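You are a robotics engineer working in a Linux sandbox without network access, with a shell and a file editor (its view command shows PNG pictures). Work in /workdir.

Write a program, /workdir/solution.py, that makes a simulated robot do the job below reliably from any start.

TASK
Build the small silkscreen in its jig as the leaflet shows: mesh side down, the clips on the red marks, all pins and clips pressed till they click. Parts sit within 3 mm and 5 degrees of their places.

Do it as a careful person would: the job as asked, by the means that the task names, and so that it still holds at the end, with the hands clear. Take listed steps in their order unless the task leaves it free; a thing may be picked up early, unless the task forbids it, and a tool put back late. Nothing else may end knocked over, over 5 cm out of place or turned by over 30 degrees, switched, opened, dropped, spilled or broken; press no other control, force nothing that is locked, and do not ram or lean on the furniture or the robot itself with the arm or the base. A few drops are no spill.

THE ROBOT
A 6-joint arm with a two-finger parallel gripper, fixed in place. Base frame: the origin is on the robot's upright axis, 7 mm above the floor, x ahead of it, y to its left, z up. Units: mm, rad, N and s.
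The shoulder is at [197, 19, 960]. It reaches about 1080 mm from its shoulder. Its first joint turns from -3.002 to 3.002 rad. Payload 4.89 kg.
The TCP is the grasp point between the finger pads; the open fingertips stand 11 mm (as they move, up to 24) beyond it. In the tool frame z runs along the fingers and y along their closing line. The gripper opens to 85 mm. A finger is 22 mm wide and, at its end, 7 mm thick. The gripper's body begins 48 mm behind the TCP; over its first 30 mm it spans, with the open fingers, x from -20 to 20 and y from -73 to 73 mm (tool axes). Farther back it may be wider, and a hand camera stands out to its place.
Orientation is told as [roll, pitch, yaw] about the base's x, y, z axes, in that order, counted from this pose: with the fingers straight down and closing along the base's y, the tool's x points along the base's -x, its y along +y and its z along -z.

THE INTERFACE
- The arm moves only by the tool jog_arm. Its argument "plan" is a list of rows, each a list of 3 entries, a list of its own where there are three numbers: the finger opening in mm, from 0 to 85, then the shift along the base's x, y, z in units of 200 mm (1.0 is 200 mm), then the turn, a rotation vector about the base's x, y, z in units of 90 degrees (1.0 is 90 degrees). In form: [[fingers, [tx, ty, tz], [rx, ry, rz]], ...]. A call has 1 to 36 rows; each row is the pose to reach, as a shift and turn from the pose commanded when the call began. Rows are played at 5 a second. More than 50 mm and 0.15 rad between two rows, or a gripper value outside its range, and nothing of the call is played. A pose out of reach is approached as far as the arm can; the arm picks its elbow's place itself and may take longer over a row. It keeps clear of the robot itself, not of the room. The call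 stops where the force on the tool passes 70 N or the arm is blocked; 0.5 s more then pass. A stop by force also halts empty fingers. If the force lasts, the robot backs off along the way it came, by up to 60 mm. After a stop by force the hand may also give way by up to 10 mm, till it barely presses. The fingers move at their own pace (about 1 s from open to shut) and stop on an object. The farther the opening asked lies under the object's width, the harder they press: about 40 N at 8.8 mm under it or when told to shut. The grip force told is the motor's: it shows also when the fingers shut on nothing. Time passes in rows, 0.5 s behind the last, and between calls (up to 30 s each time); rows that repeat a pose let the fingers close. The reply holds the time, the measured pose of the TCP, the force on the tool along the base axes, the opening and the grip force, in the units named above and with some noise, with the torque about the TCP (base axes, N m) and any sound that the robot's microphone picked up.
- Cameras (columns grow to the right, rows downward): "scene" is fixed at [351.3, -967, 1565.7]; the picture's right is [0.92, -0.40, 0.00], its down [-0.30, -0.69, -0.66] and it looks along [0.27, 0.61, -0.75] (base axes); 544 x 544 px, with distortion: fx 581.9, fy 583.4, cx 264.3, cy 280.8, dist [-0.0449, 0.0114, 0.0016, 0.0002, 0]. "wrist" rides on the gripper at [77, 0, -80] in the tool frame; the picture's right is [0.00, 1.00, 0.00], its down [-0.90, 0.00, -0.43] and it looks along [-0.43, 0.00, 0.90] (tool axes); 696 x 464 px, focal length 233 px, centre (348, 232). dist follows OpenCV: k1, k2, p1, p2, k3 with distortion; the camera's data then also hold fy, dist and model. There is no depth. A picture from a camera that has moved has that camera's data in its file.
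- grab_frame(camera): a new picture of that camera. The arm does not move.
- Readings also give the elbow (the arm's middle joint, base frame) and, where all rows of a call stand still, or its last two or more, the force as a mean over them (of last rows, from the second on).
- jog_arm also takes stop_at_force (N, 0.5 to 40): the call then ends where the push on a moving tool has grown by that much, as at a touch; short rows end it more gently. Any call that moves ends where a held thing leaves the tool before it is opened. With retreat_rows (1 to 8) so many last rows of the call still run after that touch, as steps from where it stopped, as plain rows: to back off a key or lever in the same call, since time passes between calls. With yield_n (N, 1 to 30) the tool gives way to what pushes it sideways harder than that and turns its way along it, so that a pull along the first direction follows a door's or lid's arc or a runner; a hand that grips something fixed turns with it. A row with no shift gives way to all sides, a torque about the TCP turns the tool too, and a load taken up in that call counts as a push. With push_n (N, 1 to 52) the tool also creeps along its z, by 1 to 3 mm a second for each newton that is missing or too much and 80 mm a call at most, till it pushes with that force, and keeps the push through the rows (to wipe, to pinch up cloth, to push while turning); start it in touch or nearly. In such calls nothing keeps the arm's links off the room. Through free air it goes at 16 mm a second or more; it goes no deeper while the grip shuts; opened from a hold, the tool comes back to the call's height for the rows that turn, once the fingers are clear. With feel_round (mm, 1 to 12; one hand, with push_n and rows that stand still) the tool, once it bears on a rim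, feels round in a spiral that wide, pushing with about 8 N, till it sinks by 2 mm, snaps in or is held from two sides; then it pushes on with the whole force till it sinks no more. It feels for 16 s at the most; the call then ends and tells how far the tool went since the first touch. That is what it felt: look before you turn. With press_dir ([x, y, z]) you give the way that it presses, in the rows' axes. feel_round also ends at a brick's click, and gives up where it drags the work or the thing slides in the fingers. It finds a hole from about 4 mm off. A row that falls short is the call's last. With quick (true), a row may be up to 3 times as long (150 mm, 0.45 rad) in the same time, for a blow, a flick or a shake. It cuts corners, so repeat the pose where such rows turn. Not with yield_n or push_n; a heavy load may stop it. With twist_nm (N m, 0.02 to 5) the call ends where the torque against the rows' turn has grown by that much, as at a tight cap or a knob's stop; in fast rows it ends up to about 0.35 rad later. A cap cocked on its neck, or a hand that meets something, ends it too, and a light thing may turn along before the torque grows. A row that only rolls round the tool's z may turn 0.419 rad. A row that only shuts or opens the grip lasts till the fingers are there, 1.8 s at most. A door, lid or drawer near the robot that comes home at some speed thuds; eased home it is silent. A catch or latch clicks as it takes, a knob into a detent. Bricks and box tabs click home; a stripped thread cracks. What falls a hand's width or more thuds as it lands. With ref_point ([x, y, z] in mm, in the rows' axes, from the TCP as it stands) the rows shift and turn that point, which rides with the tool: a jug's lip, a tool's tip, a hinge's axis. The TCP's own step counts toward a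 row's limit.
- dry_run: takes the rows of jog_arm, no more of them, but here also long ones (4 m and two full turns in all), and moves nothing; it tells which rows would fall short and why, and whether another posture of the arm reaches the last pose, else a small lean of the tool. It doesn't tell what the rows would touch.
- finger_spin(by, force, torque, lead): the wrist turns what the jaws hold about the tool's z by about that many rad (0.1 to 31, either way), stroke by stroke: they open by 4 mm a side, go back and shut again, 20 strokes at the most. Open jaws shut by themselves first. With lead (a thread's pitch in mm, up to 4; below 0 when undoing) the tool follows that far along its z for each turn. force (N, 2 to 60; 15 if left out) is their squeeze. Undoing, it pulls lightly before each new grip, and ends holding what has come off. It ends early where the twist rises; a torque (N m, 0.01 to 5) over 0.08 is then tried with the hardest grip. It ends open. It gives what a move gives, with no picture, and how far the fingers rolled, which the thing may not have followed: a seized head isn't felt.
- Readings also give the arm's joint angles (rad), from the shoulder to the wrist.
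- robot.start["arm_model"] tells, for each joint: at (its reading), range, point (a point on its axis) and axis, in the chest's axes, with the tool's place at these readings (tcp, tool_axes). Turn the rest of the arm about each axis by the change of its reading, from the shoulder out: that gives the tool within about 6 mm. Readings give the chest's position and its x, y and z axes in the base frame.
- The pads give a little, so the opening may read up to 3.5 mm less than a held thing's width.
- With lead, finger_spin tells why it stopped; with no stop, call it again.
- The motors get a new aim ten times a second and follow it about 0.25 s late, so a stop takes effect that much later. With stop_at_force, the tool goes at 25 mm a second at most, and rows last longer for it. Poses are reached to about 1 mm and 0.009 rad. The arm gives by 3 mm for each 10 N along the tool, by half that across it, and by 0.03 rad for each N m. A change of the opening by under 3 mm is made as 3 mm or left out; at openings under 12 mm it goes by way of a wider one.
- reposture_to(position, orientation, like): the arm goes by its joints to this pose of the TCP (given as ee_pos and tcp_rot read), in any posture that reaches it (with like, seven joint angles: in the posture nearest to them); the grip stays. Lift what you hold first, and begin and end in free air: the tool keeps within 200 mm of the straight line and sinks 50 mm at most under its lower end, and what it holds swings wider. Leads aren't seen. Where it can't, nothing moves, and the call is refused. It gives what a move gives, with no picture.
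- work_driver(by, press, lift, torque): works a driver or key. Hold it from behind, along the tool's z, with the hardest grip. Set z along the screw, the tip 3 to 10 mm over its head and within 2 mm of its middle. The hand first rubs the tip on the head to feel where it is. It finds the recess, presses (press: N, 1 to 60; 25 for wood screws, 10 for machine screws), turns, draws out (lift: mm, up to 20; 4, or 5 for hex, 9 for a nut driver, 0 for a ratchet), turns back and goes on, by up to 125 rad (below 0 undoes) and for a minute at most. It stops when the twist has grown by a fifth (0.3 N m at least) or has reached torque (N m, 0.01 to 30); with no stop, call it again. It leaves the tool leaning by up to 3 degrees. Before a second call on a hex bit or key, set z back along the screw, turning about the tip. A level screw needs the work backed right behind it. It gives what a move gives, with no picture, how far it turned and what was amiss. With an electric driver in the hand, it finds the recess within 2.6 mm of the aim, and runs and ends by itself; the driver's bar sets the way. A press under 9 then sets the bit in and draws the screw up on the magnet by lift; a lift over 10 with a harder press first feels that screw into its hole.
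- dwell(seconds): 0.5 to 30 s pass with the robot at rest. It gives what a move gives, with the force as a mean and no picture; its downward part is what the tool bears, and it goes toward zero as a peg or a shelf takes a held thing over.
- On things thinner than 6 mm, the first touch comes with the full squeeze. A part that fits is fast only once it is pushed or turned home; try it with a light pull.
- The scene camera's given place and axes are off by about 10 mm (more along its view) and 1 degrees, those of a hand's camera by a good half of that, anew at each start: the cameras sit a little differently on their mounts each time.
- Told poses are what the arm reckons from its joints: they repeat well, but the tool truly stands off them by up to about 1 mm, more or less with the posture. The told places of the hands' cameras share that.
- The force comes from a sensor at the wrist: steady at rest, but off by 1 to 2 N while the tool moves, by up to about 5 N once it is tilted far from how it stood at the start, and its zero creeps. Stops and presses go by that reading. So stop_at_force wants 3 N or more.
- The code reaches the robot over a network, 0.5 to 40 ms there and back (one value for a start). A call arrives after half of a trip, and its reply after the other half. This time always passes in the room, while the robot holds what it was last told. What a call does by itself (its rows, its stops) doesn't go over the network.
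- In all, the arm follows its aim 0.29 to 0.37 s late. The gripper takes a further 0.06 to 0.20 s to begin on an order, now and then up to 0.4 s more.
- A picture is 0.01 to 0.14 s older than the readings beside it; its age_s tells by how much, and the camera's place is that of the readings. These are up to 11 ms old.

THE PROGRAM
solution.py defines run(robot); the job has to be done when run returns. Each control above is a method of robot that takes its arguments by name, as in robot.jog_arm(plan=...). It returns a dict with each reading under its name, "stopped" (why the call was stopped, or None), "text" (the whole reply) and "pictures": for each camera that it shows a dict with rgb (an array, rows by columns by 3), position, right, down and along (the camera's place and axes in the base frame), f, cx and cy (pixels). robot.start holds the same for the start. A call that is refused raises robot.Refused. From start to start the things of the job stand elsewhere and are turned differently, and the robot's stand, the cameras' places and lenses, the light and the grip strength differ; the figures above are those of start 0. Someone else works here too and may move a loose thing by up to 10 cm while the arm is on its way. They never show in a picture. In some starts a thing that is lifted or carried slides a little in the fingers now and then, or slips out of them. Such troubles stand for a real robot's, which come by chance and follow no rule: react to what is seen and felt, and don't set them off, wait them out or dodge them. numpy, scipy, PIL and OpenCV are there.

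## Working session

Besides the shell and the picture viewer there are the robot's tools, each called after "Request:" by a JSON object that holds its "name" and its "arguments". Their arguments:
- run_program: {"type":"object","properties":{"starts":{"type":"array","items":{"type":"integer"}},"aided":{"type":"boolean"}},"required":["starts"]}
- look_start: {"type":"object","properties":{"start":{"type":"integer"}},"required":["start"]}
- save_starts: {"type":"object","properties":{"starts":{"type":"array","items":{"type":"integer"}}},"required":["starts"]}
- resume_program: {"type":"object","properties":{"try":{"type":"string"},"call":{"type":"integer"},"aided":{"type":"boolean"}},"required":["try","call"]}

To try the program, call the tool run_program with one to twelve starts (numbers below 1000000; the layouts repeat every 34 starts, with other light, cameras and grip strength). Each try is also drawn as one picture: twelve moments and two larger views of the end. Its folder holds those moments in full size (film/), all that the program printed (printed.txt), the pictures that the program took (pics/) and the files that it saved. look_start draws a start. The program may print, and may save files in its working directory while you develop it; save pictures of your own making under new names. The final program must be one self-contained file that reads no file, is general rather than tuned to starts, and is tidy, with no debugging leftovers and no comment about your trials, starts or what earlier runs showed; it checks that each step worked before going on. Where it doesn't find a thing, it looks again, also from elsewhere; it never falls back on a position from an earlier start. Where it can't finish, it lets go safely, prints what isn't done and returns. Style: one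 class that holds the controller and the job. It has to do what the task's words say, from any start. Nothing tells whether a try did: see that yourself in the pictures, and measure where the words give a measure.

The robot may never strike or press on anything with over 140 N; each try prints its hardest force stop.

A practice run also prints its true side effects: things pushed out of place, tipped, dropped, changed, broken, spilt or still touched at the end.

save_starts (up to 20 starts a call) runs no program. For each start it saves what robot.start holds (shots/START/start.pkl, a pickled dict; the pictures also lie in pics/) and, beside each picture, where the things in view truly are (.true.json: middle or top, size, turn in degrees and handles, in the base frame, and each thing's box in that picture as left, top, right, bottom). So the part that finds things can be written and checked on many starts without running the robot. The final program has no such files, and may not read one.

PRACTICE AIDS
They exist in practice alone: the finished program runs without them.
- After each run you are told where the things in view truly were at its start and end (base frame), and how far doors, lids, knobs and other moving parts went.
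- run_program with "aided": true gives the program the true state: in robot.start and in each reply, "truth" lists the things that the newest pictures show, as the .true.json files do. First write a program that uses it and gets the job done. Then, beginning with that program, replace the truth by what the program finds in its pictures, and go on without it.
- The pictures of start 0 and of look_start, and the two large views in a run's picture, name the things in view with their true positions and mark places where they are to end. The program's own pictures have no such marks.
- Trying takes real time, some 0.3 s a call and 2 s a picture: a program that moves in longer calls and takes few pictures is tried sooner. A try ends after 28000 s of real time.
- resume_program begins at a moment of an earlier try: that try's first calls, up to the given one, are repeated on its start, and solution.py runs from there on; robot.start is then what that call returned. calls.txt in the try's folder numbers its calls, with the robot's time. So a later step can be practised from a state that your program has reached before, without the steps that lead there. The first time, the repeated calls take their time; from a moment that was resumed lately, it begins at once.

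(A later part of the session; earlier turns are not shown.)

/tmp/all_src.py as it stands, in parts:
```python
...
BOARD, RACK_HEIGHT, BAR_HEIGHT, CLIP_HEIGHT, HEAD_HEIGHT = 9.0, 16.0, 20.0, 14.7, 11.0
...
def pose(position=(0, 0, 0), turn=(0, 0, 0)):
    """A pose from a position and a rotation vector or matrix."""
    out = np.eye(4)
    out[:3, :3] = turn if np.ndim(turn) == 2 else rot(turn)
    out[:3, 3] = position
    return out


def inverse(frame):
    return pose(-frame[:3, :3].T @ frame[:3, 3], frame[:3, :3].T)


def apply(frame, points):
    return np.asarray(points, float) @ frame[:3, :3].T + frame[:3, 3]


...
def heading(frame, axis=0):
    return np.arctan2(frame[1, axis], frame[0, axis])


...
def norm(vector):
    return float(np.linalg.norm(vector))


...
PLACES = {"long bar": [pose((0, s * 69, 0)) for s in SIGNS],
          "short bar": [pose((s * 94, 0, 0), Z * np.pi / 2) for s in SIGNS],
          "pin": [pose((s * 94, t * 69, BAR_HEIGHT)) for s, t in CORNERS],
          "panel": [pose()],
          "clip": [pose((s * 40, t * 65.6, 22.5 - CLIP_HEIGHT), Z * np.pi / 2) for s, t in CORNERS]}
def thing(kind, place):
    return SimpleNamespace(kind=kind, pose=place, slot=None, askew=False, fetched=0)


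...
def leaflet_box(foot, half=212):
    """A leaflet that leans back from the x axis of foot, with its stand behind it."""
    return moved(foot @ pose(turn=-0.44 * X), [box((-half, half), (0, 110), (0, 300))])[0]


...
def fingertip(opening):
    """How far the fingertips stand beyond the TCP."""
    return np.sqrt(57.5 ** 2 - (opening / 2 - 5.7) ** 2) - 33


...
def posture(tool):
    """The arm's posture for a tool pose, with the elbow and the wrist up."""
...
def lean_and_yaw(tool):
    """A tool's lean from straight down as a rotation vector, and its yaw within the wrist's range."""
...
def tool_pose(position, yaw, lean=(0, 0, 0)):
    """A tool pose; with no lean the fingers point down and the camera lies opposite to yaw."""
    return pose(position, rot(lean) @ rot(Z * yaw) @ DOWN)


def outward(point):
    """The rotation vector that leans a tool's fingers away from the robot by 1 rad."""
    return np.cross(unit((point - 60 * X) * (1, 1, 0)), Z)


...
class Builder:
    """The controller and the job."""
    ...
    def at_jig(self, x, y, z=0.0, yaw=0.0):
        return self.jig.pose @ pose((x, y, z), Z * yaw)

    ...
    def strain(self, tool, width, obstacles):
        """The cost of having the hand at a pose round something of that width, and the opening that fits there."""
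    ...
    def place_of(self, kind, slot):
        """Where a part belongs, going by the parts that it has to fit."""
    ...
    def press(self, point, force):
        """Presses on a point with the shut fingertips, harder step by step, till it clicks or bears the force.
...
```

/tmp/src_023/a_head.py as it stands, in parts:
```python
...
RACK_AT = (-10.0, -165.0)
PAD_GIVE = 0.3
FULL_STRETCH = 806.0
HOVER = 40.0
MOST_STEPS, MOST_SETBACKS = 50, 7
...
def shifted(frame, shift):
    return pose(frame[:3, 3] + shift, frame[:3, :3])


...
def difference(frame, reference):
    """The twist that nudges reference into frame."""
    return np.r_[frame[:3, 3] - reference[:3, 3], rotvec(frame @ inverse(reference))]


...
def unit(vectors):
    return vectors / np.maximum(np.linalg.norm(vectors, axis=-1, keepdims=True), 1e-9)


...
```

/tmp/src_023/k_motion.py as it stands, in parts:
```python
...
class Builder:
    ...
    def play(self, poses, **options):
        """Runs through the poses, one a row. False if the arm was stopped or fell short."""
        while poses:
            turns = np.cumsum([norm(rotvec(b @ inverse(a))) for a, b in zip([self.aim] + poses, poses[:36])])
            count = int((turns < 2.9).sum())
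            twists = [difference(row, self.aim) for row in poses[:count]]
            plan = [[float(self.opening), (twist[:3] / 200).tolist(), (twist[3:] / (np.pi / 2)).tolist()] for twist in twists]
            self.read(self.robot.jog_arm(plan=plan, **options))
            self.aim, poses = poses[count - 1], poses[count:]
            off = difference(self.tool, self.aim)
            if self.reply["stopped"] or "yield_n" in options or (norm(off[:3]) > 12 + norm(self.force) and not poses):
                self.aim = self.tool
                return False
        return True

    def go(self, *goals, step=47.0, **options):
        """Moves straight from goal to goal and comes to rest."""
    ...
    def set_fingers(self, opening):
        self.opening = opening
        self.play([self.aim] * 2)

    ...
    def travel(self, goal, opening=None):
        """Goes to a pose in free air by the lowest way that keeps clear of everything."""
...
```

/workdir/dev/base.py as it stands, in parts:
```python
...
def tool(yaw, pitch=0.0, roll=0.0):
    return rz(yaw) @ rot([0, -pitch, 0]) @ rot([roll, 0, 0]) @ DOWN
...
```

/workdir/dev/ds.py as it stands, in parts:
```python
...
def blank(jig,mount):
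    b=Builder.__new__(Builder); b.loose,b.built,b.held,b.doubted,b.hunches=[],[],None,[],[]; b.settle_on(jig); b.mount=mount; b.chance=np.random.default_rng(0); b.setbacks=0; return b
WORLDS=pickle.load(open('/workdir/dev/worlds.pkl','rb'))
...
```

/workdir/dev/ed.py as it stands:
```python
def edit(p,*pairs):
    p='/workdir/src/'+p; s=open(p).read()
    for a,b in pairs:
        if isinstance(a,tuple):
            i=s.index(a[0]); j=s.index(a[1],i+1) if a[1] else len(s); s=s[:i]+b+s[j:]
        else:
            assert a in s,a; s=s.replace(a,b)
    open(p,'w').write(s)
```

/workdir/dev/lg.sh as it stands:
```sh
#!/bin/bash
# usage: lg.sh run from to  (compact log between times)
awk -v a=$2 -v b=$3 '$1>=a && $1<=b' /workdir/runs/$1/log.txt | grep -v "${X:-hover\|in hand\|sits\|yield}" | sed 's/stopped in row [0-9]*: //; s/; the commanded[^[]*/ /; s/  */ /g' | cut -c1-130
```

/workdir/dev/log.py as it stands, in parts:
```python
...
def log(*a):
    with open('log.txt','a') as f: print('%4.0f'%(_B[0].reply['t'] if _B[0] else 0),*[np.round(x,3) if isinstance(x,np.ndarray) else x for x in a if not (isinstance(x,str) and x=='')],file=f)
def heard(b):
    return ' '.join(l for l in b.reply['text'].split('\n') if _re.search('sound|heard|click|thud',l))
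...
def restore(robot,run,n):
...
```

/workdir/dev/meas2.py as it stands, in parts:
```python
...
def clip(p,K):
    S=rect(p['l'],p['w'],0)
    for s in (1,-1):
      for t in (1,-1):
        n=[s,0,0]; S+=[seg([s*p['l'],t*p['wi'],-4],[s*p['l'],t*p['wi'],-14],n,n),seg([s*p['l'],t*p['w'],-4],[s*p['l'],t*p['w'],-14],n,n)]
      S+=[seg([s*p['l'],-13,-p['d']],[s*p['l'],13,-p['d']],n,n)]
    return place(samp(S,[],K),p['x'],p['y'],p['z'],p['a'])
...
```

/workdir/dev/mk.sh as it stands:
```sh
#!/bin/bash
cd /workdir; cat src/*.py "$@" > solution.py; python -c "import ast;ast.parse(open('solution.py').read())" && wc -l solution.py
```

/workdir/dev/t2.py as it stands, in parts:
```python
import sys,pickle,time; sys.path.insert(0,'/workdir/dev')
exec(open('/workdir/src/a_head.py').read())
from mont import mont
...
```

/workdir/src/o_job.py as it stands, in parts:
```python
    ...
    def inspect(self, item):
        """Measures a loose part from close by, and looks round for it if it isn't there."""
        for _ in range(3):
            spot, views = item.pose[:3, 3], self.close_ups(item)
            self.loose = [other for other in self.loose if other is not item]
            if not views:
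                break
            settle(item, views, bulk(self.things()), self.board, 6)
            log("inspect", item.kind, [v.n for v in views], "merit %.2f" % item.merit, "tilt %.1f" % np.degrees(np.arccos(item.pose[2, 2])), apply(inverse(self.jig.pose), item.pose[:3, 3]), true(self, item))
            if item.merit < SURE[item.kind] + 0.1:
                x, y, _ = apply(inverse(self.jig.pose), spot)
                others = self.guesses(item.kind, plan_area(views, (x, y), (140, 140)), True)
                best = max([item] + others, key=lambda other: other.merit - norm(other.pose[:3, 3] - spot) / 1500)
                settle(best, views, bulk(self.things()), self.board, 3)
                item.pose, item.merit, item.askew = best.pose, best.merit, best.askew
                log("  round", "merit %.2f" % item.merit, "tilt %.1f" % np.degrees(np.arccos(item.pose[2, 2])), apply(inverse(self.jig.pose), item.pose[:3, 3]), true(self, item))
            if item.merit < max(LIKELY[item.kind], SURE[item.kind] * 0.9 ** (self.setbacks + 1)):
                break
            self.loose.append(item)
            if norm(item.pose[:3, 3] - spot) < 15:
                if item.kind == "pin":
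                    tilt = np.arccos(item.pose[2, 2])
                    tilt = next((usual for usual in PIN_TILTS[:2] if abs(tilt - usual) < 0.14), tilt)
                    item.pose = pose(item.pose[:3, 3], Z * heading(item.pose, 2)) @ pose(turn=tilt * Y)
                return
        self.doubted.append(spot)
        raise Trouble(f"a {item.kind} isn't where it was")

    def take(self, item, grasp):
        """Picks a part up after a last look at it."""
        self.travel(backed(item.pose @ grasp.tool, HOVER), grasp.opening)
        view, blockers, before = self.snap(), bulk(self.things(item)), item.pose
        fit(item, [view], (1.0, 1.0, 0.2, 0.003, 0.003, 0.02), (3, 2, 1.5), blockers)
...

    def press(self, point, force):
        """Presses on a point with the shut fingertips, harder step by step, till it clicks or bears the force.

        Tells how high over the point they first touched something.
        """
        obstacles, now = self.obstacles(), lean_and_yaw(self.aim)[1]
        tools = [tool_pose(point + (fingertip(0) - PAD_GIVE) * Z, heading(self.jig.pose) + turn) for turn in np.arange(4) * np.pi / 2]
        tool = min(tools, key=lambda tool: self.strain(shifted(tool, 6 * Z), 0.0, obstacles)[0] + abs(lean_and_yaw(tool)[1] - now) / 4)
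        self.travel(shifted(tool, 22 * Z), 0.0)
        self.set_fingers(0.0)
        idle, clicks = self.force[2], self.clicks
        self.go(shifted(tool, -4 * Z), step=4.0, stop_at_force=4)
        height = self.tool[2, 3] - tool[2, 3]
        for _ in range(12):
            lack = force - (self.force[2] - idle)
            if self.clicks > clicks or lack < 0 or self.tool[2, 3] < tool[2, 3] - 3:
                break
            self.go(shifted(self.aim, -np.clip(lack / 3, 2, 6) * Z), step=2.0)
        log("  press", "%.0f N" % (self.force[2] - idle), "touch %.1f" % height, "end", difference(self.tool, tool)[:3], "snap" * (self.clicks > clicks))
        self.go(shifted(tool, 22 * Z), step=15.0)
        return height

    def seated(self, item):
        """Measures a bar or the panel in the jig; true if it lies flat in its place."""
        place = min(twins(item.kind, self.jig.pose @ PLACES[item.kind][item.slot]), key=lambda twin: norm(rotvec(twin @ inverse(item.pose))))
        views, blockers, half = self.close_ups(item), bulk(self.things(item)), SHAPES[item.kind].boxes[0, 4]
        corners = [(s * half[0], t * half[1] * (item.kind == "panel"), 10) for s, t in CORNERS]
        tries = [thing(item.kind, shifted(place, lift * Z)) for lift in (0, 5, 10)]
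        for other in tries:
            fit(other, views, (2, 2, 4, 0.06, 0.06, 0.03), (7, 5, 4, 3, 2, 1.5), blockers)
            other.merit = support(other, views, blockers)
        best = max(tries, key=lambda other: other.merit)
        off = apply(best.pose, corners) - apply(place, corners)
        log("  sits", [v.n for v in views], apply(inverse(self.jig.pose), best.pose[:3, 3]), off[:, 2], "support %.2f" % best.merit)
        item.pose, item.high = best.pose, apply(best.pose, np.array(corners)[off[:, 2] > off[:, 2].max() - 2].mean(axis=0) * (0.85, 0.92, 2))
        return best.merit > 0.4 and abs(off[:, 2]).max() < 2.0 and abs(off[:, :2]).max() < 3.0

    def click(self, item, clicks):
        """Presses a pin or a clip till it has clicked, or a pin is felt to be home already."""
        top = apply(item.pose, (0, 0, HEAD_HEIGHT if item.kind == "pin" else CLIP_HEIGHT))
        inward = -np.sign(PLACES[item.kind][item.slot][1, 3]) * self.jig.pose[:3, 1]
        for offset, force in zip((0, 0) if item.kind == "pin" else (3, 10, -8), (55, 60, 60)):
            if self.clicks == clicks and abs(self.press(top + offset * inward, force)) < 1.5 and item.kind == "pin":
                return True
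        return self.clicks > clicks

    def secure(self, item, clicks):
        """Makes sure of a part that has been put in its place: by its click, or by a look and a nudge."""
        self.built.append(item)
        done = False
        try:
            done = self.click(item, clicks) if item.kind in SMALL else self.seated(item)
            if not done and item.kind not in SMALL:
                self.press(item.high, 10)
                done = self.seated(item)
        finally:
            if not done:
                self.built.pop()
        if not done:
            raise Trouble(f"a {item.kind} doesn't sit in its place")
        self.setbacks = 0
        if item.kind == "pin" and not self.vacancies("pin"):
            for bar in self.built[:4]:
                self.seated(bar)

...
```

```bash
cd /workdir && awk '$2>664 && $2<692' runs/023_start60/calls.txt | tr '\n' ';'; cat > dev/x9.py <<'EOF'

def run(robot):
    b=restore(robot,'023_start60',92); b.held=None; b.opening=b.width
    slot=2; it=thing('clip',b.place_of('clip',slot)); it.slot=slot; b.built.append(it)
    rd=Builder.read; J=inverse(b.jig.pose)
    def read(self,r):
        rd(self,r); T=robot.grab_frame(camera='wrist').get('truth'); T=T.get('things') or sum([v if isinstance(v,list) else v.get('things',[]) for v in T.values()],[]) if isinstance(T,dict) else T
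        c=[(apply(J,t['centre']).round(1),t['tilt']) for t in T if t['name']=='red frame clip' and norm(np.array(t['centre'])-it.pose[:3,3])<20]
        log(apply(J,self.tool[:3,3]).round(1),'F',(J[:3,:3]@self.force).round(1),'M',(J[:3,:3]@r['moment']).round(2),'ax',(J[:3,:3]@self.tool[:3,2])[:2]*100,c,heard(self))
    Builder.read=read; log(apply(J,it.pose[:3,3]))
    b.press(apply(it.pose,(0,0,CLIP_HEIGHT))-3*b.jig.pose[:3,1],55); log(heading(J@b.tool))
EOF
dev/mk.sh dev/log.py dev/x9.py
```

```text
368 665.9 s jog_arm;369 665.9 s grab_frame;370 667.1 s jog_arm;371 669.2 s jog_arm;372 670.7 s jog_arm;373 671.8 s jog_arm;374 673.4 s jog_arm;375 674.5 s jog_arm;376 676.6 s jog_arm;377 678.3 s jog_arm;378 680.0 s jog_arm;379 681.7 s jog_arm;380 683.4 s jog_arm;381 685.0 s jog_arm;382 686.3 s jog_arm;383 687.6 s jog_arm;384 689.3 s jog_arm;385 690.4 s jog_arm;386 691.5 s jog_arm;1551 solution.py
```

Request:
{"name": "resume_program", "arguments": {"try": "023_start60", "call": 373, "aided": true}}

```text
start 60: the program ran to its end; ended at 691 s after 24 calls; force stops 0; side effects: none; picture: runs/025_start60/film.png
truly, at the start (base frame, mm): long frame bar middle [753.0, -300.0, 745.0], turned 8.0 degrees; short frame bar middle [520.0, -136.0, 745.0], turned 116.0 degrees; long frame bar middle [756.0, -244.0, 745.0], turned 4.0 degrees; short frame bar middle [600.0, -223.0, 745.0], turned -82.0 degrees; yellow mesh panel middle [811.0, -663.0, 746.0], turned 1.0 degrees; corner pin middle [549.0, -403.0, 742.0], turned 146.0 degrees; corner pin middle [867.0, -160.0, 743.0], turned 110.0 degrees; corner pin middle [550.0, -363.0, 742.0], turned 79.0 degrees; corner pin middle [623.0, -336.0, 742.0], turned -100.0 degrees; red frame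 clip middle [595.0, -757.0, 743.0], turned 74.0 degrees; red frame clip middle [635.0, -632.0, 743.0], turned 105.0 degrees; red frame clip middle [559.0, -542.0, 743.0], turned 1.0 degrees; red frame clip middle [600.0, -687.0, 743.0], turned -131.0 degrees
truly, at the end (base frame, mm): long frame bar middle [839.0, -439.0, 755.0], turned 94.0 degrees; short frame bar middle [764.0, -349.0, 754.0], turned -176.0 degrees; long frame bar middle [701.0, -448.0, 755.0], turned -86.0 degrees; short frame bar middle [777.0, -537.0, 754.0], turned -176.0 degrees; yellow mesh panel middle [769.0, -444.0, 755.0], turned 94.0 degrees; corner pin middle [695.0, -354.0, 761.0], turned 136.0 degrees; corner pin middle [708.0, -542.0, 761.0], turned -139.0 degrees; corner pin middle [845.0, -532.0, 761.0], turned 151.0 degrees; red frame clip middle [832.0, -399.0, 761.0], turned 95.0 degrees; red frame clip middle [701.0, -408.0, 760.0], turned 94.0 degrees; red frame clip middle [707.0, -488.0, 760.0], turned 95.0 degrees; red frame clip middle [600.0, -687.0, 743.0], turned -131.0 degrees; silkscreen leaflet middle [1036.0, -424.0, 868.0], turned -75.0 degrees; framed glass middle [832.0, 17.0, 741.0], turned 4.0 degrees; worn rubber middle [807.0, -833.0, 740.0], turned 4.0 degrees
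```

```bash
cd /workdir && sed 's/  */ /g; s/array//' runs/025_start60/log.txt
```

```text
 672 [-40.41 65.3 7.8 ]
 673 [-40.3 62.3 68.6] F [ 0.4 -0.1 -0.2] M [0.02 0.06 0.02] ax [0. 0.2] [(([-40.4, 64.8, 16.5]), 0)]
 674 [-40.3 62.3 68.7] F [0.4 0.3 0.2] M [0.01 0.07 0.03] ax [0. 0.2] [(([-40.4, 64.8, 16.5]), 0)]
 677 [-40.2 62.8 48.2] F [1. 0.1 0.6] M [0.01 0.12 0.03] ax [0. 0.2] [(([-40.4, 65.8, 16.5]), 0)]
 678 [-40.5 63.7 47.5] F [0.1 0.4 9.4] M [-0.02 0.12 0.03] ax [0.2 0.5] [(([-39.4, 65.8, 16.5]), 2)]
 680 [-40.1 64.4 46.7] F [-0.5 0.4 17.7] M [-0.07 0.16 0.04] ax [0.3 0.9] [(([-39.3, 66.8, 15.5]), 2)]
 682 [-40.1 64.3 46.4] F [-1.4 -0.9 28.6] M [-0.03 0.17 0.09] ax [0.5 1.2] [(([-39.3, 66.8, 15.5]), 1)]
 684 [-40. 64.4 46.2] F [-2.8 -2.7 37.4] M [-0.13 0.25 0.15] ax [0.6 1.4] [(([-39.3, 66.8, 15.5]), 1)]
 685 [-40. 64.5 46.2] F [-4.7 -5.3 47.6] M [-0.19 0.35 0.15] ax [0.6 1.4] [(([-39.2, 67.8, 15.5]), 0)]
 687 [-39.7 64.6 46.1] F [-5.3 -6.3 51. ] M [-0.17 0.37 0.1 ] ax [0.5 1.6] [(([-39.2, 67.8, 15.5]), 0)]
 688 [-39.6 64.7 46.1] F [-6.4 -7.5 54.5] M [-0.18 0.37 0.07] ax [0.7 1.6] [(([-39.2, 67.8, 15.5]), 0)]
 689 [-39.4 64.7 46.1] F [-6.7 -8.4 58.2] M [-0.2 0.45 0.06] ax [0.7 1.6] [(([-39.2, 67.8, 15.5]), 0)]
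 689 press 58 N touch 1.8 end [ 2.44 -0.79 -0.3 ]
 691 [-41.1 61.6 68.3] F [-0.2 0.7 -0.2] M [-0.08 -0.03 0.01] ax [0. 0.2] [(([-39.4, 65.8, 16.5]), 0)]
 691 -0.0026283004435202605
```

```bash
cd /workdir && python - <<'EOF'
exec(open('/workdir/dev/ed.py').read())
edit('o_job.py',
(('    def press(','    def seated'),'''    def fingertips_on(self, point):
        """A tool pose with the shut fingertips on a point, leaning outward only as far as the reach asks for."""
        obstacles, now = self.obstacles(), lean_and_yaw(self.aim)[1]
        tools = [tool_pose(point, heading(self.jig.pose) + turn) for turn in np.arange(4) * np.pi / 2]
        tools += [tool_pose(point, np.arctan2(point[1], point[0] - 60), lean * outward(point)) @ pose(-8 * X) for lean in (0.1, 0.2, 0.3)]
        tools = [tool @ pose((PAD_GIVE - fingertip(0)) * Z) for tool in tools]
        return min(tools, key=lambda tool: self.strain(shifted(tool, 6 * Z), 0.0, obstacles)[0]
                   + abs(lean_and_yaw(tool)[1] - now) / 4 + 20 * norm(tool[:2, 2]))

    def press(self, point, force):
        """Presses on a point, harder step by step and without dragging it, till it clicks or bears the force.

        Tells how high over the point the fingertips first touched something.
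        """
        tool = self.fingertips_on(point)
        self.travel(shifted(tool, 22 * Z), 0.0)
        self.set_fingers(0.0)
        idle, clicks = self.force, self.clicks
        self.go(shifted(tool, -4 * Z), step=4.0, stop_at_force=4)
        height = self.tool[2, 3] - tool[2, 3]
        for _ in range(12):
            load, off = self.force - idle, self.tool[:3, 3] - tool[:3, 3]
            if self.clicks > clicks or load[2] > force or off[2] < -3:
                break
            push = -np.clip((force - load[2]) / 3, 2, 6) * (Z + SAG * unit(point * (1, 1, 0)))
            self.go(shifted(self.aim, push + (0.1 * load - 0.7 * off) * (1, 1, 0)), step=2.0)
        log("  press", "%.0f N" % (self.force - idle)[2], "touch %.1f" % height, "end", difference(self.tool, tool)[:3], (self.force - idle)[:2], "lean %.1f" % norm(tool[:2, 2]), "snap" * (self.clicks > clicks))
        self.go(shifted(tool, 22 * Z), step=15.0)
        return height

'''))
edit('a_head.py',('PAD_GIVE = 0.3\n','PAD_GIVE = 0.3\nSAG = 0.1\n'))
edit('k_motion.py',('''            if self.reply["stopped"] or "yield_n" in options or (norm(off[:3]) > 12 + norm(self.force) and not poses):
''','''            short = "out of reach" in self.reply["text"] or (norm(off[:3]) > 12 + norm(self.force) and not poses)
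            if self.reply["stopped"] or short or "yield_n" in options:
'''))
EOF
dev/mk.sh dev/log.py dev/x9.py
```

```text
1561 solution.py
```

Request:
{"name": "resume_program", "arguments": {"try": "023_start60", "call": 373, "aided": true}}

```text
start 60: the program ran to its end; ended at 690 s after 22 calls; force stops 0; side effects: none; picture: runs/026_start60/film.png
truly, at the start (base frame, mm): long frame bar middle [753.0, -300.0, 745.0], turned 8.0 degrees; short frame bar middle [520.0, -136.0, 745.0], turned 116.0 degrees; long frame bar middle [756.0, -244.0, 745.0], turned 4.0 degrees; short frame bar middle [600.0, -223.0, 745.0], turned -82.0 degrees; yellow mesh panel middle [811.0, -663.0, 746.0], turned 1.0 degrees; corner pin middle [549.0, -403.0, 742.0], turned 146.0 degrees; corner pin middle [867.0, -160.0, 743.0], turned 110.0 degrees; corner pin middle [550.0, -363.0, 742.0], turned 79.0 degrees; corner pin middle [623.0, -336.0, 742.0], turned -100.0 degrees; red frame clip middle [595.0, -757.0, 743.0], turned 74.0 degrees; red frame clip middle [635.0, -632.0, 743.0], turned 105.0 degrees; red frame clip middle [559.0, -542.0, 743.0], turned 1.0 degrees; red frame clip middle [600.0, -687.0, 743.0], turned -131.0 degrees
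truly, at the end (base frame, mm): long frame bar middle [838.0, -438.0, 755.0], turned 94.0 degrees; short frame bar middle [762.0, -349.0, 754.0], turned -176.0 degrees; long frame bar middle [701.0, -448.0, 755.0], turned -86.0 degrees; short frame bar middle [776.0, -537.0, 754.0], turned -176.0 degrees; yellow mesh panel middle [769.0, -443.0, 755.0], turned 94.0 degrees; corner pin middle [694.0, -355.0, 761.0], turned 136.0 degrees; corner pin middle [707.0, -542.0, 761.0], turned -138.0 degrees; corner pin middle [845.0, -532.0, 761.0], turned 151.0 degrees; red frame clip middle [831.0, -399.0, 761.0], turned 95.0 degrees; red frame clip middle [700.0, -408.0, 760.0], turned 95.0 degrees; red frame clip middle [706.0, -488.0, 760.0], turned 95.0 degrees; red frame clip middle [600.0, -687.0, 743.0], turned -131.0 degrees; silkscreen leaflet middle [1036.0, -424.0, 868.0], turned -75.0 degrees; framed glass middle [832.0, 17.0, 741.0], turned 4.0 degrees; worn rubber middle [807.0, -833.0, 740.0], turned 4.0 degrees
```

```bash
cd /workdir && sed 's/  */ /g; s/array//' runs/026_start60/log.txt
```

```text
 672 [-40.41 65.3 7.8 ]
 673 [-40.7 62.1 68.8] F [0.4 0.6 0. ] M [-0.08 0.07 0.02] ax [0. 0.5] [(([-40.4, 64.8, 16.5]), 0)]
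 674 [-40.8 62. 68.6] F [0.4 0.5 0.2] M [-0. 0.07 0.03] ax [0. 0.5] [(([-40.4, 64.8, 16.5]), 0)]
 677 [-40.5 62.8 48.2] F [0.9 0.2 0.9] M [-0.01 0.09 0.03] ax [0. 0.5] [(([-40.4, 64.8, 16.5]), 0)]
 678 [-40.6 62.8 47.8] F [ 0.9 0.9 10.3] M [0.02 0.11 0.03] ax [0.2 0.9] [(([-40.4, 64.8, 16.5]), 0)]
 680 [-40.4 63.1 47.1] F [-0.5 3.2 18.2] M [0.05 0.17 0.03] ax [0.41 1.4 ] [(([-40.4, 65.8, 16.5]), 2)]
 682 [-40.3 63.2 46.2] F [-0.5 5.7 27.9] M [0.13 0.14 0.06] ax [0.71 2.3 ] [(([-39.3, 66.8, 15.5]), 0)]
 684 [-40.2 63.4 46. ] F [-2. 3.5 36.7] M [0.07 0.3 0.06] ax [0.7 2.3] [(([-39.3, 66.8, 15.5]), 0)]
 685 [-40.3 63.1 46. ] F [ 0.8 5.1 46.2] M [0.14 0.29 0.06] ax [1.11 3. ] [(([-39.3, 66.8, 15.5]), 0)]
 687 [-40.3 63. 45.9] F [-0.1 4.4 51.4] M [0.07 0.36 0.05] ax [1.11 3.1 ] [(([-39.3, 66.8, 15.5]), 0)]
 688 [-40.3 63. 45.9] F [-0.9 3.6 55.4] M [0.07 0.36 0.04] ax [1.11 3.1 ] [(([-39.3, 66.8, 15.5]), 0)]
 688 press 55 N touch 1.8 end [ 0.74 -0.09 -0.5 ] [3.02 1.56] lean 0.0
 690 [-40.7 61.9 68.4] F [0.4 0.3 0.2] M [-0.06 0.06 0.02] ax [-0.2 -0. ] [(([-39.4, 64.8, 16.5]), 0)]
 690 0.0033717011602084246
```

```bash
cd /workdir && ls runs/026_start60/pics | grep png | tail -12; python - <<'EOF'
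import cv2,glob,numpy as np
F=sorted(glob.glob('/workdir/runs/026_start60/pics/*wrist.png'))[-11:]
I=[cv2.resize(cv2.imread(F[i])[190:370,250:450],None,fx=3.5,fy=3.5,interpolation=cv2.INTER_CUBIC) for i in (2,4,5,9)]
cv2.imwrite('/workdir/view/a.png',np.vstack([np.hstack(I[:2]),np.hstack(I[2:])]))
EOF
```

```text
423_wrist.png
425_wrist.png
427_wrist.png
429_wrist.png
431_wrist.png
433_wrist.png
435_wrist.png
437_wrist.png
439_wrist.png
441_wrist.png
443_wrist.png
```

View /workdir/view/a.png

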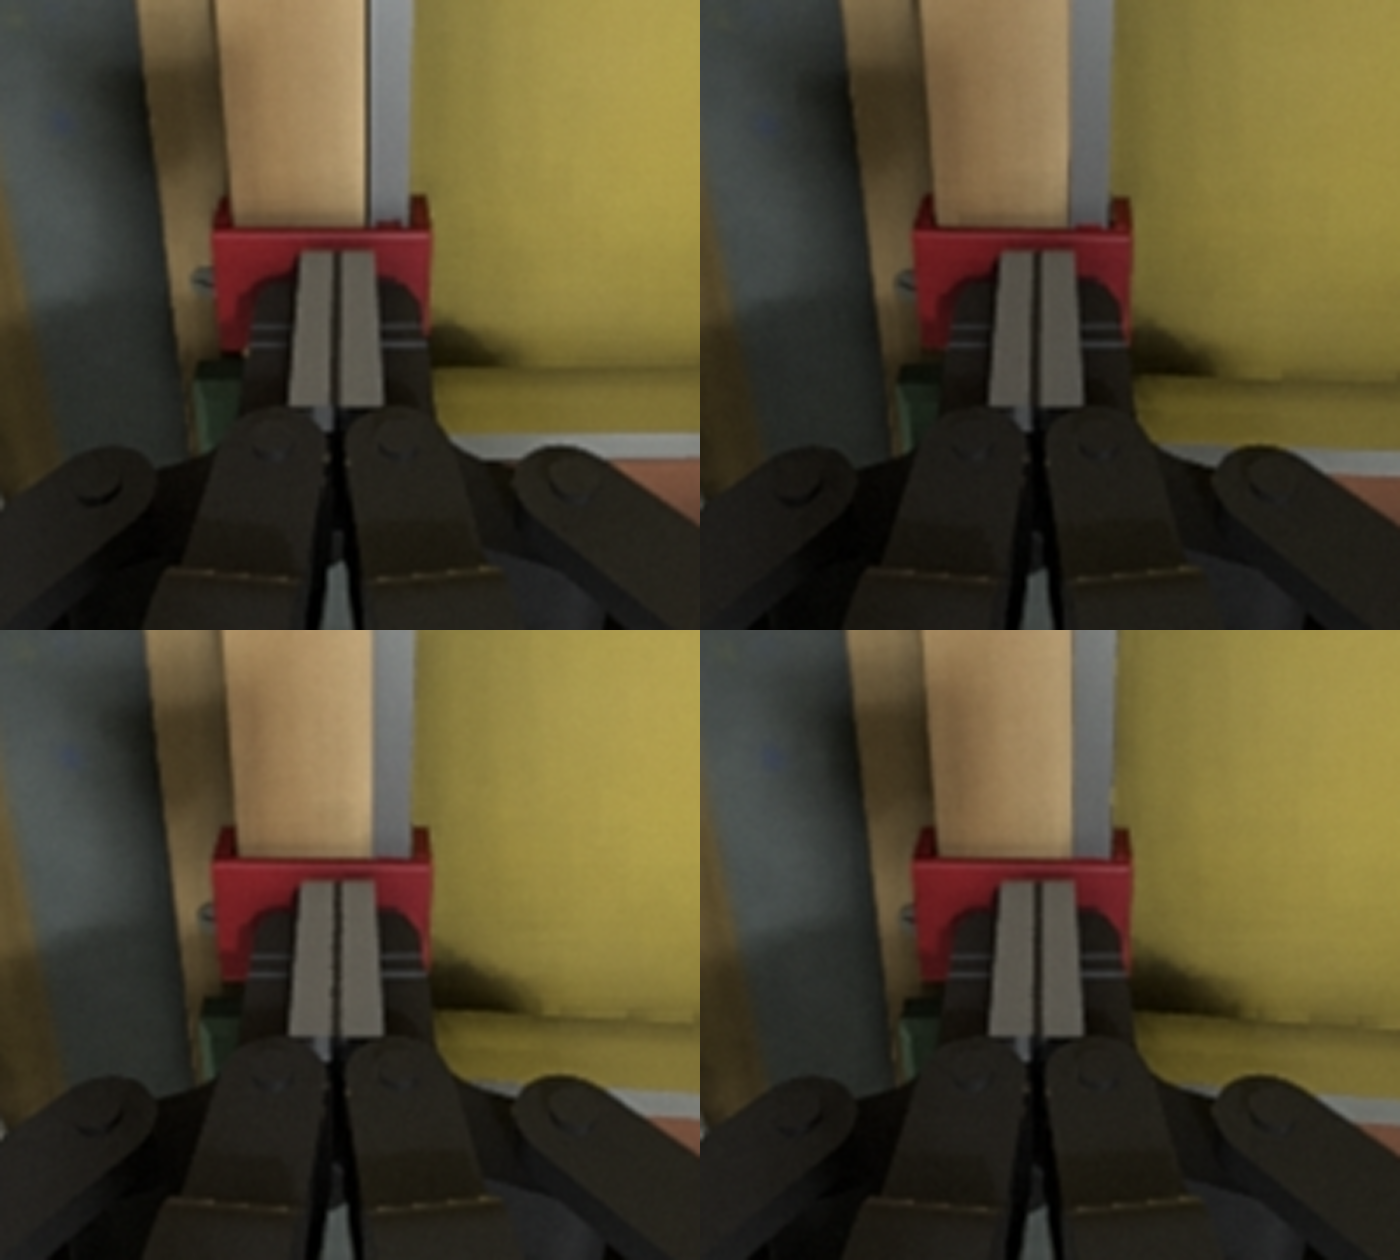

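```bash
cd /workdir && python - <<'EOF'
s=open('dev/x9.py').read()
s=s[:s.index("    b.press(")]+'''    tool=b.fingertips_on(apply(it.pose,(0,0,CLIP_HEIGHT))-3*b.jig.pose[:3,1])
    b.travel(shifted(tool, 22 * Z), 0.0); b.set_fingers(0.0)
    b.go(shifted(tool, -4 * Z), step=4.0, stop_at_force=4)
    for dz,dy in ((2,2.0),(4,1.0),(4,0.6),(4,0.4),(4,0.3),(6,0.3),(6,0.3)):
        b.go(shifted(b.aim,-dz*Z-dy*b.jig.pose[:3,1]),step=2.0)
        if b.clicks: break
    b.go(shifted(tool, 22 * Z), step=15.0)
'''
open('dev/x10.py','w').write(s)
EOF
dev/mk.sh dev/log.py dev/x10.py
```

```text
1567 solution.py
```

Request:
{"name": "resume_program", "arguments": {"try": "023_start60", "call": 373, "aided": true}}

```text
start 60: the program ran to its end; ended at 688 s after 20 calls; force stops 0; side effects: none; picture: runs/027_start60/film.png
truly, at the start (base frame, mm): long frame bar middle [753.0, -300.0, 745.0], turned 8.0 degrees; short frame bar middle [520.0, -136.0, 745.0], turned 116.0 degrees; long frame bar middle [756.0, -244.0, 745.0], turned 4.0 degrees; short frame bar middle [600.0, -223.0, 745.0], turned -82.0 degrees; yellow mesh panel middle [811.0, -663.0, 746.0], turned 1.0 degrees; corner pin middle [549.0, -403.0, 742.0], turned 146.0 degrees; corner pin middle [867.0, -160.0, 743.0], turned 110.0 degrees; corner pin middle [550.0, -363.0, 742.0], turned 79.0 degrees; corner pin middle [623.0, -336.0, 742.0], turned -100.0 degrees; red frame clip middle [595.0, -757.0, 743.0], turned 74.0 degrees; red frame clip middle [635.0, -632.0, 743.0], turned 105.0 degrees; red frame clip middle [559.0, -542.0, 743.0], turned 1.0 degrees; red frame clip middle [600.0, -687.0, 743.0], turned -131.0 degrees
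truly, at the end (base frame, mm): long frame bar middle [838.0, -438.0, 755.0], turned 94.0 degrees; short frame bar middle [762.0, -349.0, 754.0], turned -176.0 degrees; long frame bar middle [700.0, -448.0, 755.0], turned -86.0 degrees; short frame bar middle [777.0, -537.0, 754.0], turned -176.0 degrees; yellow mesh panel middle [769.0, -444.0, 755.0], turned 94.0 degrees; corner pin middle [694.0, -355.0, 761.0], turned 136.0 degrees; corner pin middle [707.0, -542.0, 761.0], turned -138.0 degrees; corner pin middle [845.0, -532.0, 761.0], turned 151.0 degrees; red frame clip middle [831.0, -399.0, 760.0], turned 94.0 degrees; red frame clip middle [700.0, -409.0, 760.0], turned 95.0 degrees; red frame clip middle [706.0, -489.0, 760.0], turned 95.0 degrees; red frame clip middle [600.0, -687.0, 743.0], turned -131.0 degrees; silkscreen leaflet middle [1036.0, -424.0, 868.0], turned -75.0 degrees; framed glass middle [832.0, 17.0, 741.0], turned 4.0 degrees; worn rubber middle [807.0, -833.0, 740.0], turned 4.0 degrees
```

```bash
cd /workdir && sed 's/  */ /g; s/array//' runs/027_start60/log.txt
```

```text
 672 [-40.41 65.3 7.8 ]
 673 [-40.7 62.1 68.8] F [0.4 0.6 0. ] M [-0.08 0.07 0.02] ax [0. 0.5] [(([-40.4, 64.8, 16.5]), 0)]
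 674 [-40.8 62. 68.6] F [0.4 0.5 0.2] M [-0. 0.07 0.03] ax [0. 0.5] [(([-40.4, 64.8, 16.5]), 0)]
 677 [-40.5 62.7 48.2] F [1.3 0.2 0.8] M [-0.01 0.15 0.03] ax [0. 0.5] [(([-40.4, 64.8, 16.5]), 0)]
 678 [-41.2 61.6 48.1] F [0.8 2.5 4.5] M [0.03 0.17 0.04] ax [0. 0.7] [(([-40.4, 64.8, 16.5]), 0)]
 680 [-41.1 61.3 47.9] F [ 0.3 4.3 10. ] M [0.06 0.18 0.05] ax [0.2 1.2] [(([-40.4, 64.8, 16.5]), 0)]
 681 [-40.9 61.2 47.7] F [-0.8 3. 16.8] M [0.03 0.21 0.04] ax [0.41 1.4 ] [(([-39.4, 64.8, 16.5]), 1)]
 683 [-40.6 61.5 47.3] F [-1.1 4.6 21.7] M [0.08 0.15 0.04] ax [0.51 1.7 ] [(([-39.4, 64.8, 16.5]), 0)]
 684 [-40.5 62.1 46.7] F [-1.7 5. 27.2] M [0.09 0.15 0.07] ax [0.51 2.1 ] [(([-39.4, 65.8, 15.5]), 0)]
 686 [-40.6 61.7 46.3] F [-2.4 3.3 37.5] M [0.09 0.21 0.04] ax [0.71 2.3 ] [(([-39.4, 65.8, 15.5]), 0)] heard: snap
 688 [-41. 62.6 68.3] F [ 0.4 -0.1 0.3] M [0.01 0.06 0.03] ax [-0.2 -0. ] [(([-39.4, 64.8, 15.5]), 0)]
```

```bash
cd /workdir && python - <<'EOF'
exec(open('/workdir/dev/ed.py').read())
edit('o_job.py',
('''    def press(self, point, force):
        """Presses on a point, harder step by step and without dragging it, till it clicks or bears the force.
''','''    def press(self, point, force, draw=0.0):
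        """Presses on a point, harder step by step and shifting it only by draw, till it clicks or bears the force.
'''),
('self.tool[:3, 3] - tool[:3, 3]\n            if self.clicks','self.tool[:3, 3] - tool[:3, 3] - draw\n            if self.clicks'),
('np.clip((force - load[2]) / 3, 2, 6)','np.clip(min(force - load[2], 9 + load[2]) / 3, 2, 6)'),
('for _ in range(12):\n            load','for _ in range(14):\n            load'),
(('        top = apply(item.pose, (0, 0, HEAD','    def secure'),'''        if item.kind == "pin":
            for force in (55, 60):
                if self.clicks == clicks and abs(self.press(apply(item.pose, HEAD_HEIGHT * Z), force)) < 1.5:
                    return True
        else:
            inward = -np.sign(PLACES["clip"][item.slot][1, 3]) * self.jig.pose[:3, 1]
            for offset, draw, force in ((3, 1.5, 55), (10, 2.5, 60), (-4, 0.5, 60)):
                if self.clicks == clicks:
                    self.press(apply(item.pose, CLIP_HEIGHT * Z) + offset * inward, force, draw * inward)
        return self.clicks > clicks

'''))
EOF
X=zzz dev/lg.sh 023_start64 335 440; dev/mk.sh dev/log.py
```

```text
 340 inspect pin [44, 45] merit 0.45 tilt 105.7 [216.37 -57.05 -0.09] T [-0.1 -0.6 -1.4] tilt 92/106
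 340 round merit 0.52 tilt 92.1 [217.32 -57.6 -0.91] T [0.8 0. 0.2] tilt 92/92
 340 way cost 5.4 slot None lean 0/16 cam high 32 32
 351 hover 46 [ 1.03 0.35 -0.06] support 0.53
 355 shut short 0.1 15.7 37.4
 359 in hand 47 [-0. 0. -1.63] 0.04 sure 0.62 w 15.7 T [ 0.9 0.2 -0.3] tilt 76/76
 359 SLID
 362 put (0, 0) short -0.5 [-1.5 0.6 0.1]
 374 inspect pin [48, 49] merit 0.58 tilt 92.4 [-279.73 28.19 -0.77] T [0.2 0.2 0. ] tilt 92/92
 374 way cost 4.1 slot 1 lean 48/44 cam high 32 32
 385 hover 50 [-0.18 -0.06 -0.01] support 0.64
 389 shut short 0.3 15.2 36.8
 398 in hand 51 [-0. 0. -2.18] 0.08 sure 0.63 w 15.2 T [ 0.5 0.1 -2. ] tilt 0/0
 398 SLID
 403 yield 8 [ 0.18 -0.2 0.28] False
 403 put (0, 0) short 0.3 [ 1.6 -0.7 1.3]
 415 press 10 N touch 7.6 end [0.71 0.91 0.4 ] snap
 424 inspect pin [52, 53] merit 0.46 tilt 80.7 [296.95 -86.63 -1.52] T [ 0.2 -0.1 0.5] tilt 76/81
 424 way cost 5.3 slot None lean 0/0 cam high 32 32
 428 hover 54 [-0.37 0.17 -0.06] support 0.53
 432 shut short 0.1 16.0 36.9
 436 TROUBLE stopped on the way the held thing left the tool [-103.54 -13.07 92.62]
1554 solution.py
```

```bash
cd /workdir && grep -B7 -A2 "has turned" runs/023_start64/log.txt | sed 's/  */ /g' | cut -c1-120; cat > dev/t34.py <<'EOF'
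exec(open('/workdir/dev/ds.py').read())
for s in range(34):
    b=blank(WORLDS[s][0],np.eye(4)); b.leaflets=[leaflet_box(WORLDS[s][2])]; b.aim=tool_pose(b.at_jig(0,0,100)[:3,3],0)
    for k in ('long bar','short bar'):
        for i in range(2): t=thing(k,b.jig.pose@PLACES[k][i]); t.slot=i; b.built.append(t)
    o=[]
    for k,h in (('pin',11),('clip',14.7)):
        for i in range(4):
            t=b.fingertips_on(apply(b.place_of(k,i),h*Z)); c=b.strain(shifted(t,6*Z),0,b.obstacles())[0]
            if norm(t[:2,2])>0.01 or c>1: o.append(f'{k}{i} lean {norm(t[:2,2]):.1f} cost {c:.1f} str {posture(t).stretch:.0f}')
    if o: print(s,o)
EOF
python dev/t34.py
```

```text
 549 yield 14 [0.01 0.02 0.93] False
 549 put (0, -1) short 0.9 [-2.2 1.5 3.2]
 562 press 24 N touch 6.8 end [-0.66 -0.35 -0.1 ] snap
 572 inspect pin [78, 79] merit 0.51 tilt 78.2 [-199.37 -200. -2.64] T [ 1.7 -0.5 1.8] tilt 76/78
 572 way cost 6.4 slot None lean 7/7 cam high 32 32
 581 hover 80 [ 1. 0.3 -0.04] support 0.28
 585 shut short -0.1 15.7 36.2
 586 TROUBLE a pin has turned in the fingers None [-204.34 -199. 45.02]
 636 hole 0 [96, 97] merit 0.07 [ 3.73 -0.06 -3. 0.02 -0.06]
 636 found cl 0.61 cl 0.61 cl 0.54 cl 0.53 pi 0.37 pa 0.67 missing [] 81 95
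9 ['pin0 lean 0.1 cost 0.7 str 799']
10 ['pin0 lean 0.1 cost 0.7 str 800']
11 ['pin0 lean 0.2 cost 0.3 str 786']
14 ['pin0 lean 0.2 cost 0.2 str 785']
17 ['pin0 lean 0.2 cost 0.0 str 777']
18 ['pin0 lean 0.2 cost 0.3 str 786']
19 ['pin0 lean 0.3 cost 0.1 str 778', 'clip0 lean 0.1 cost 0.2 str 786']
26 ['pin0 lean 0.2 cost 0.6 str 798', 'clip0 lean 0.1 cost 0.3 str 788']
28 ['pin0 lean 0.1 cost 0.2 str 786']
29 ['pin0 lean 0.2 cost 0.7 str 800', 'clip0 lean 0.1 cost 0.3 str 789']
32 ['pin0 lean 0.2 cost 0.1 str 782']
```

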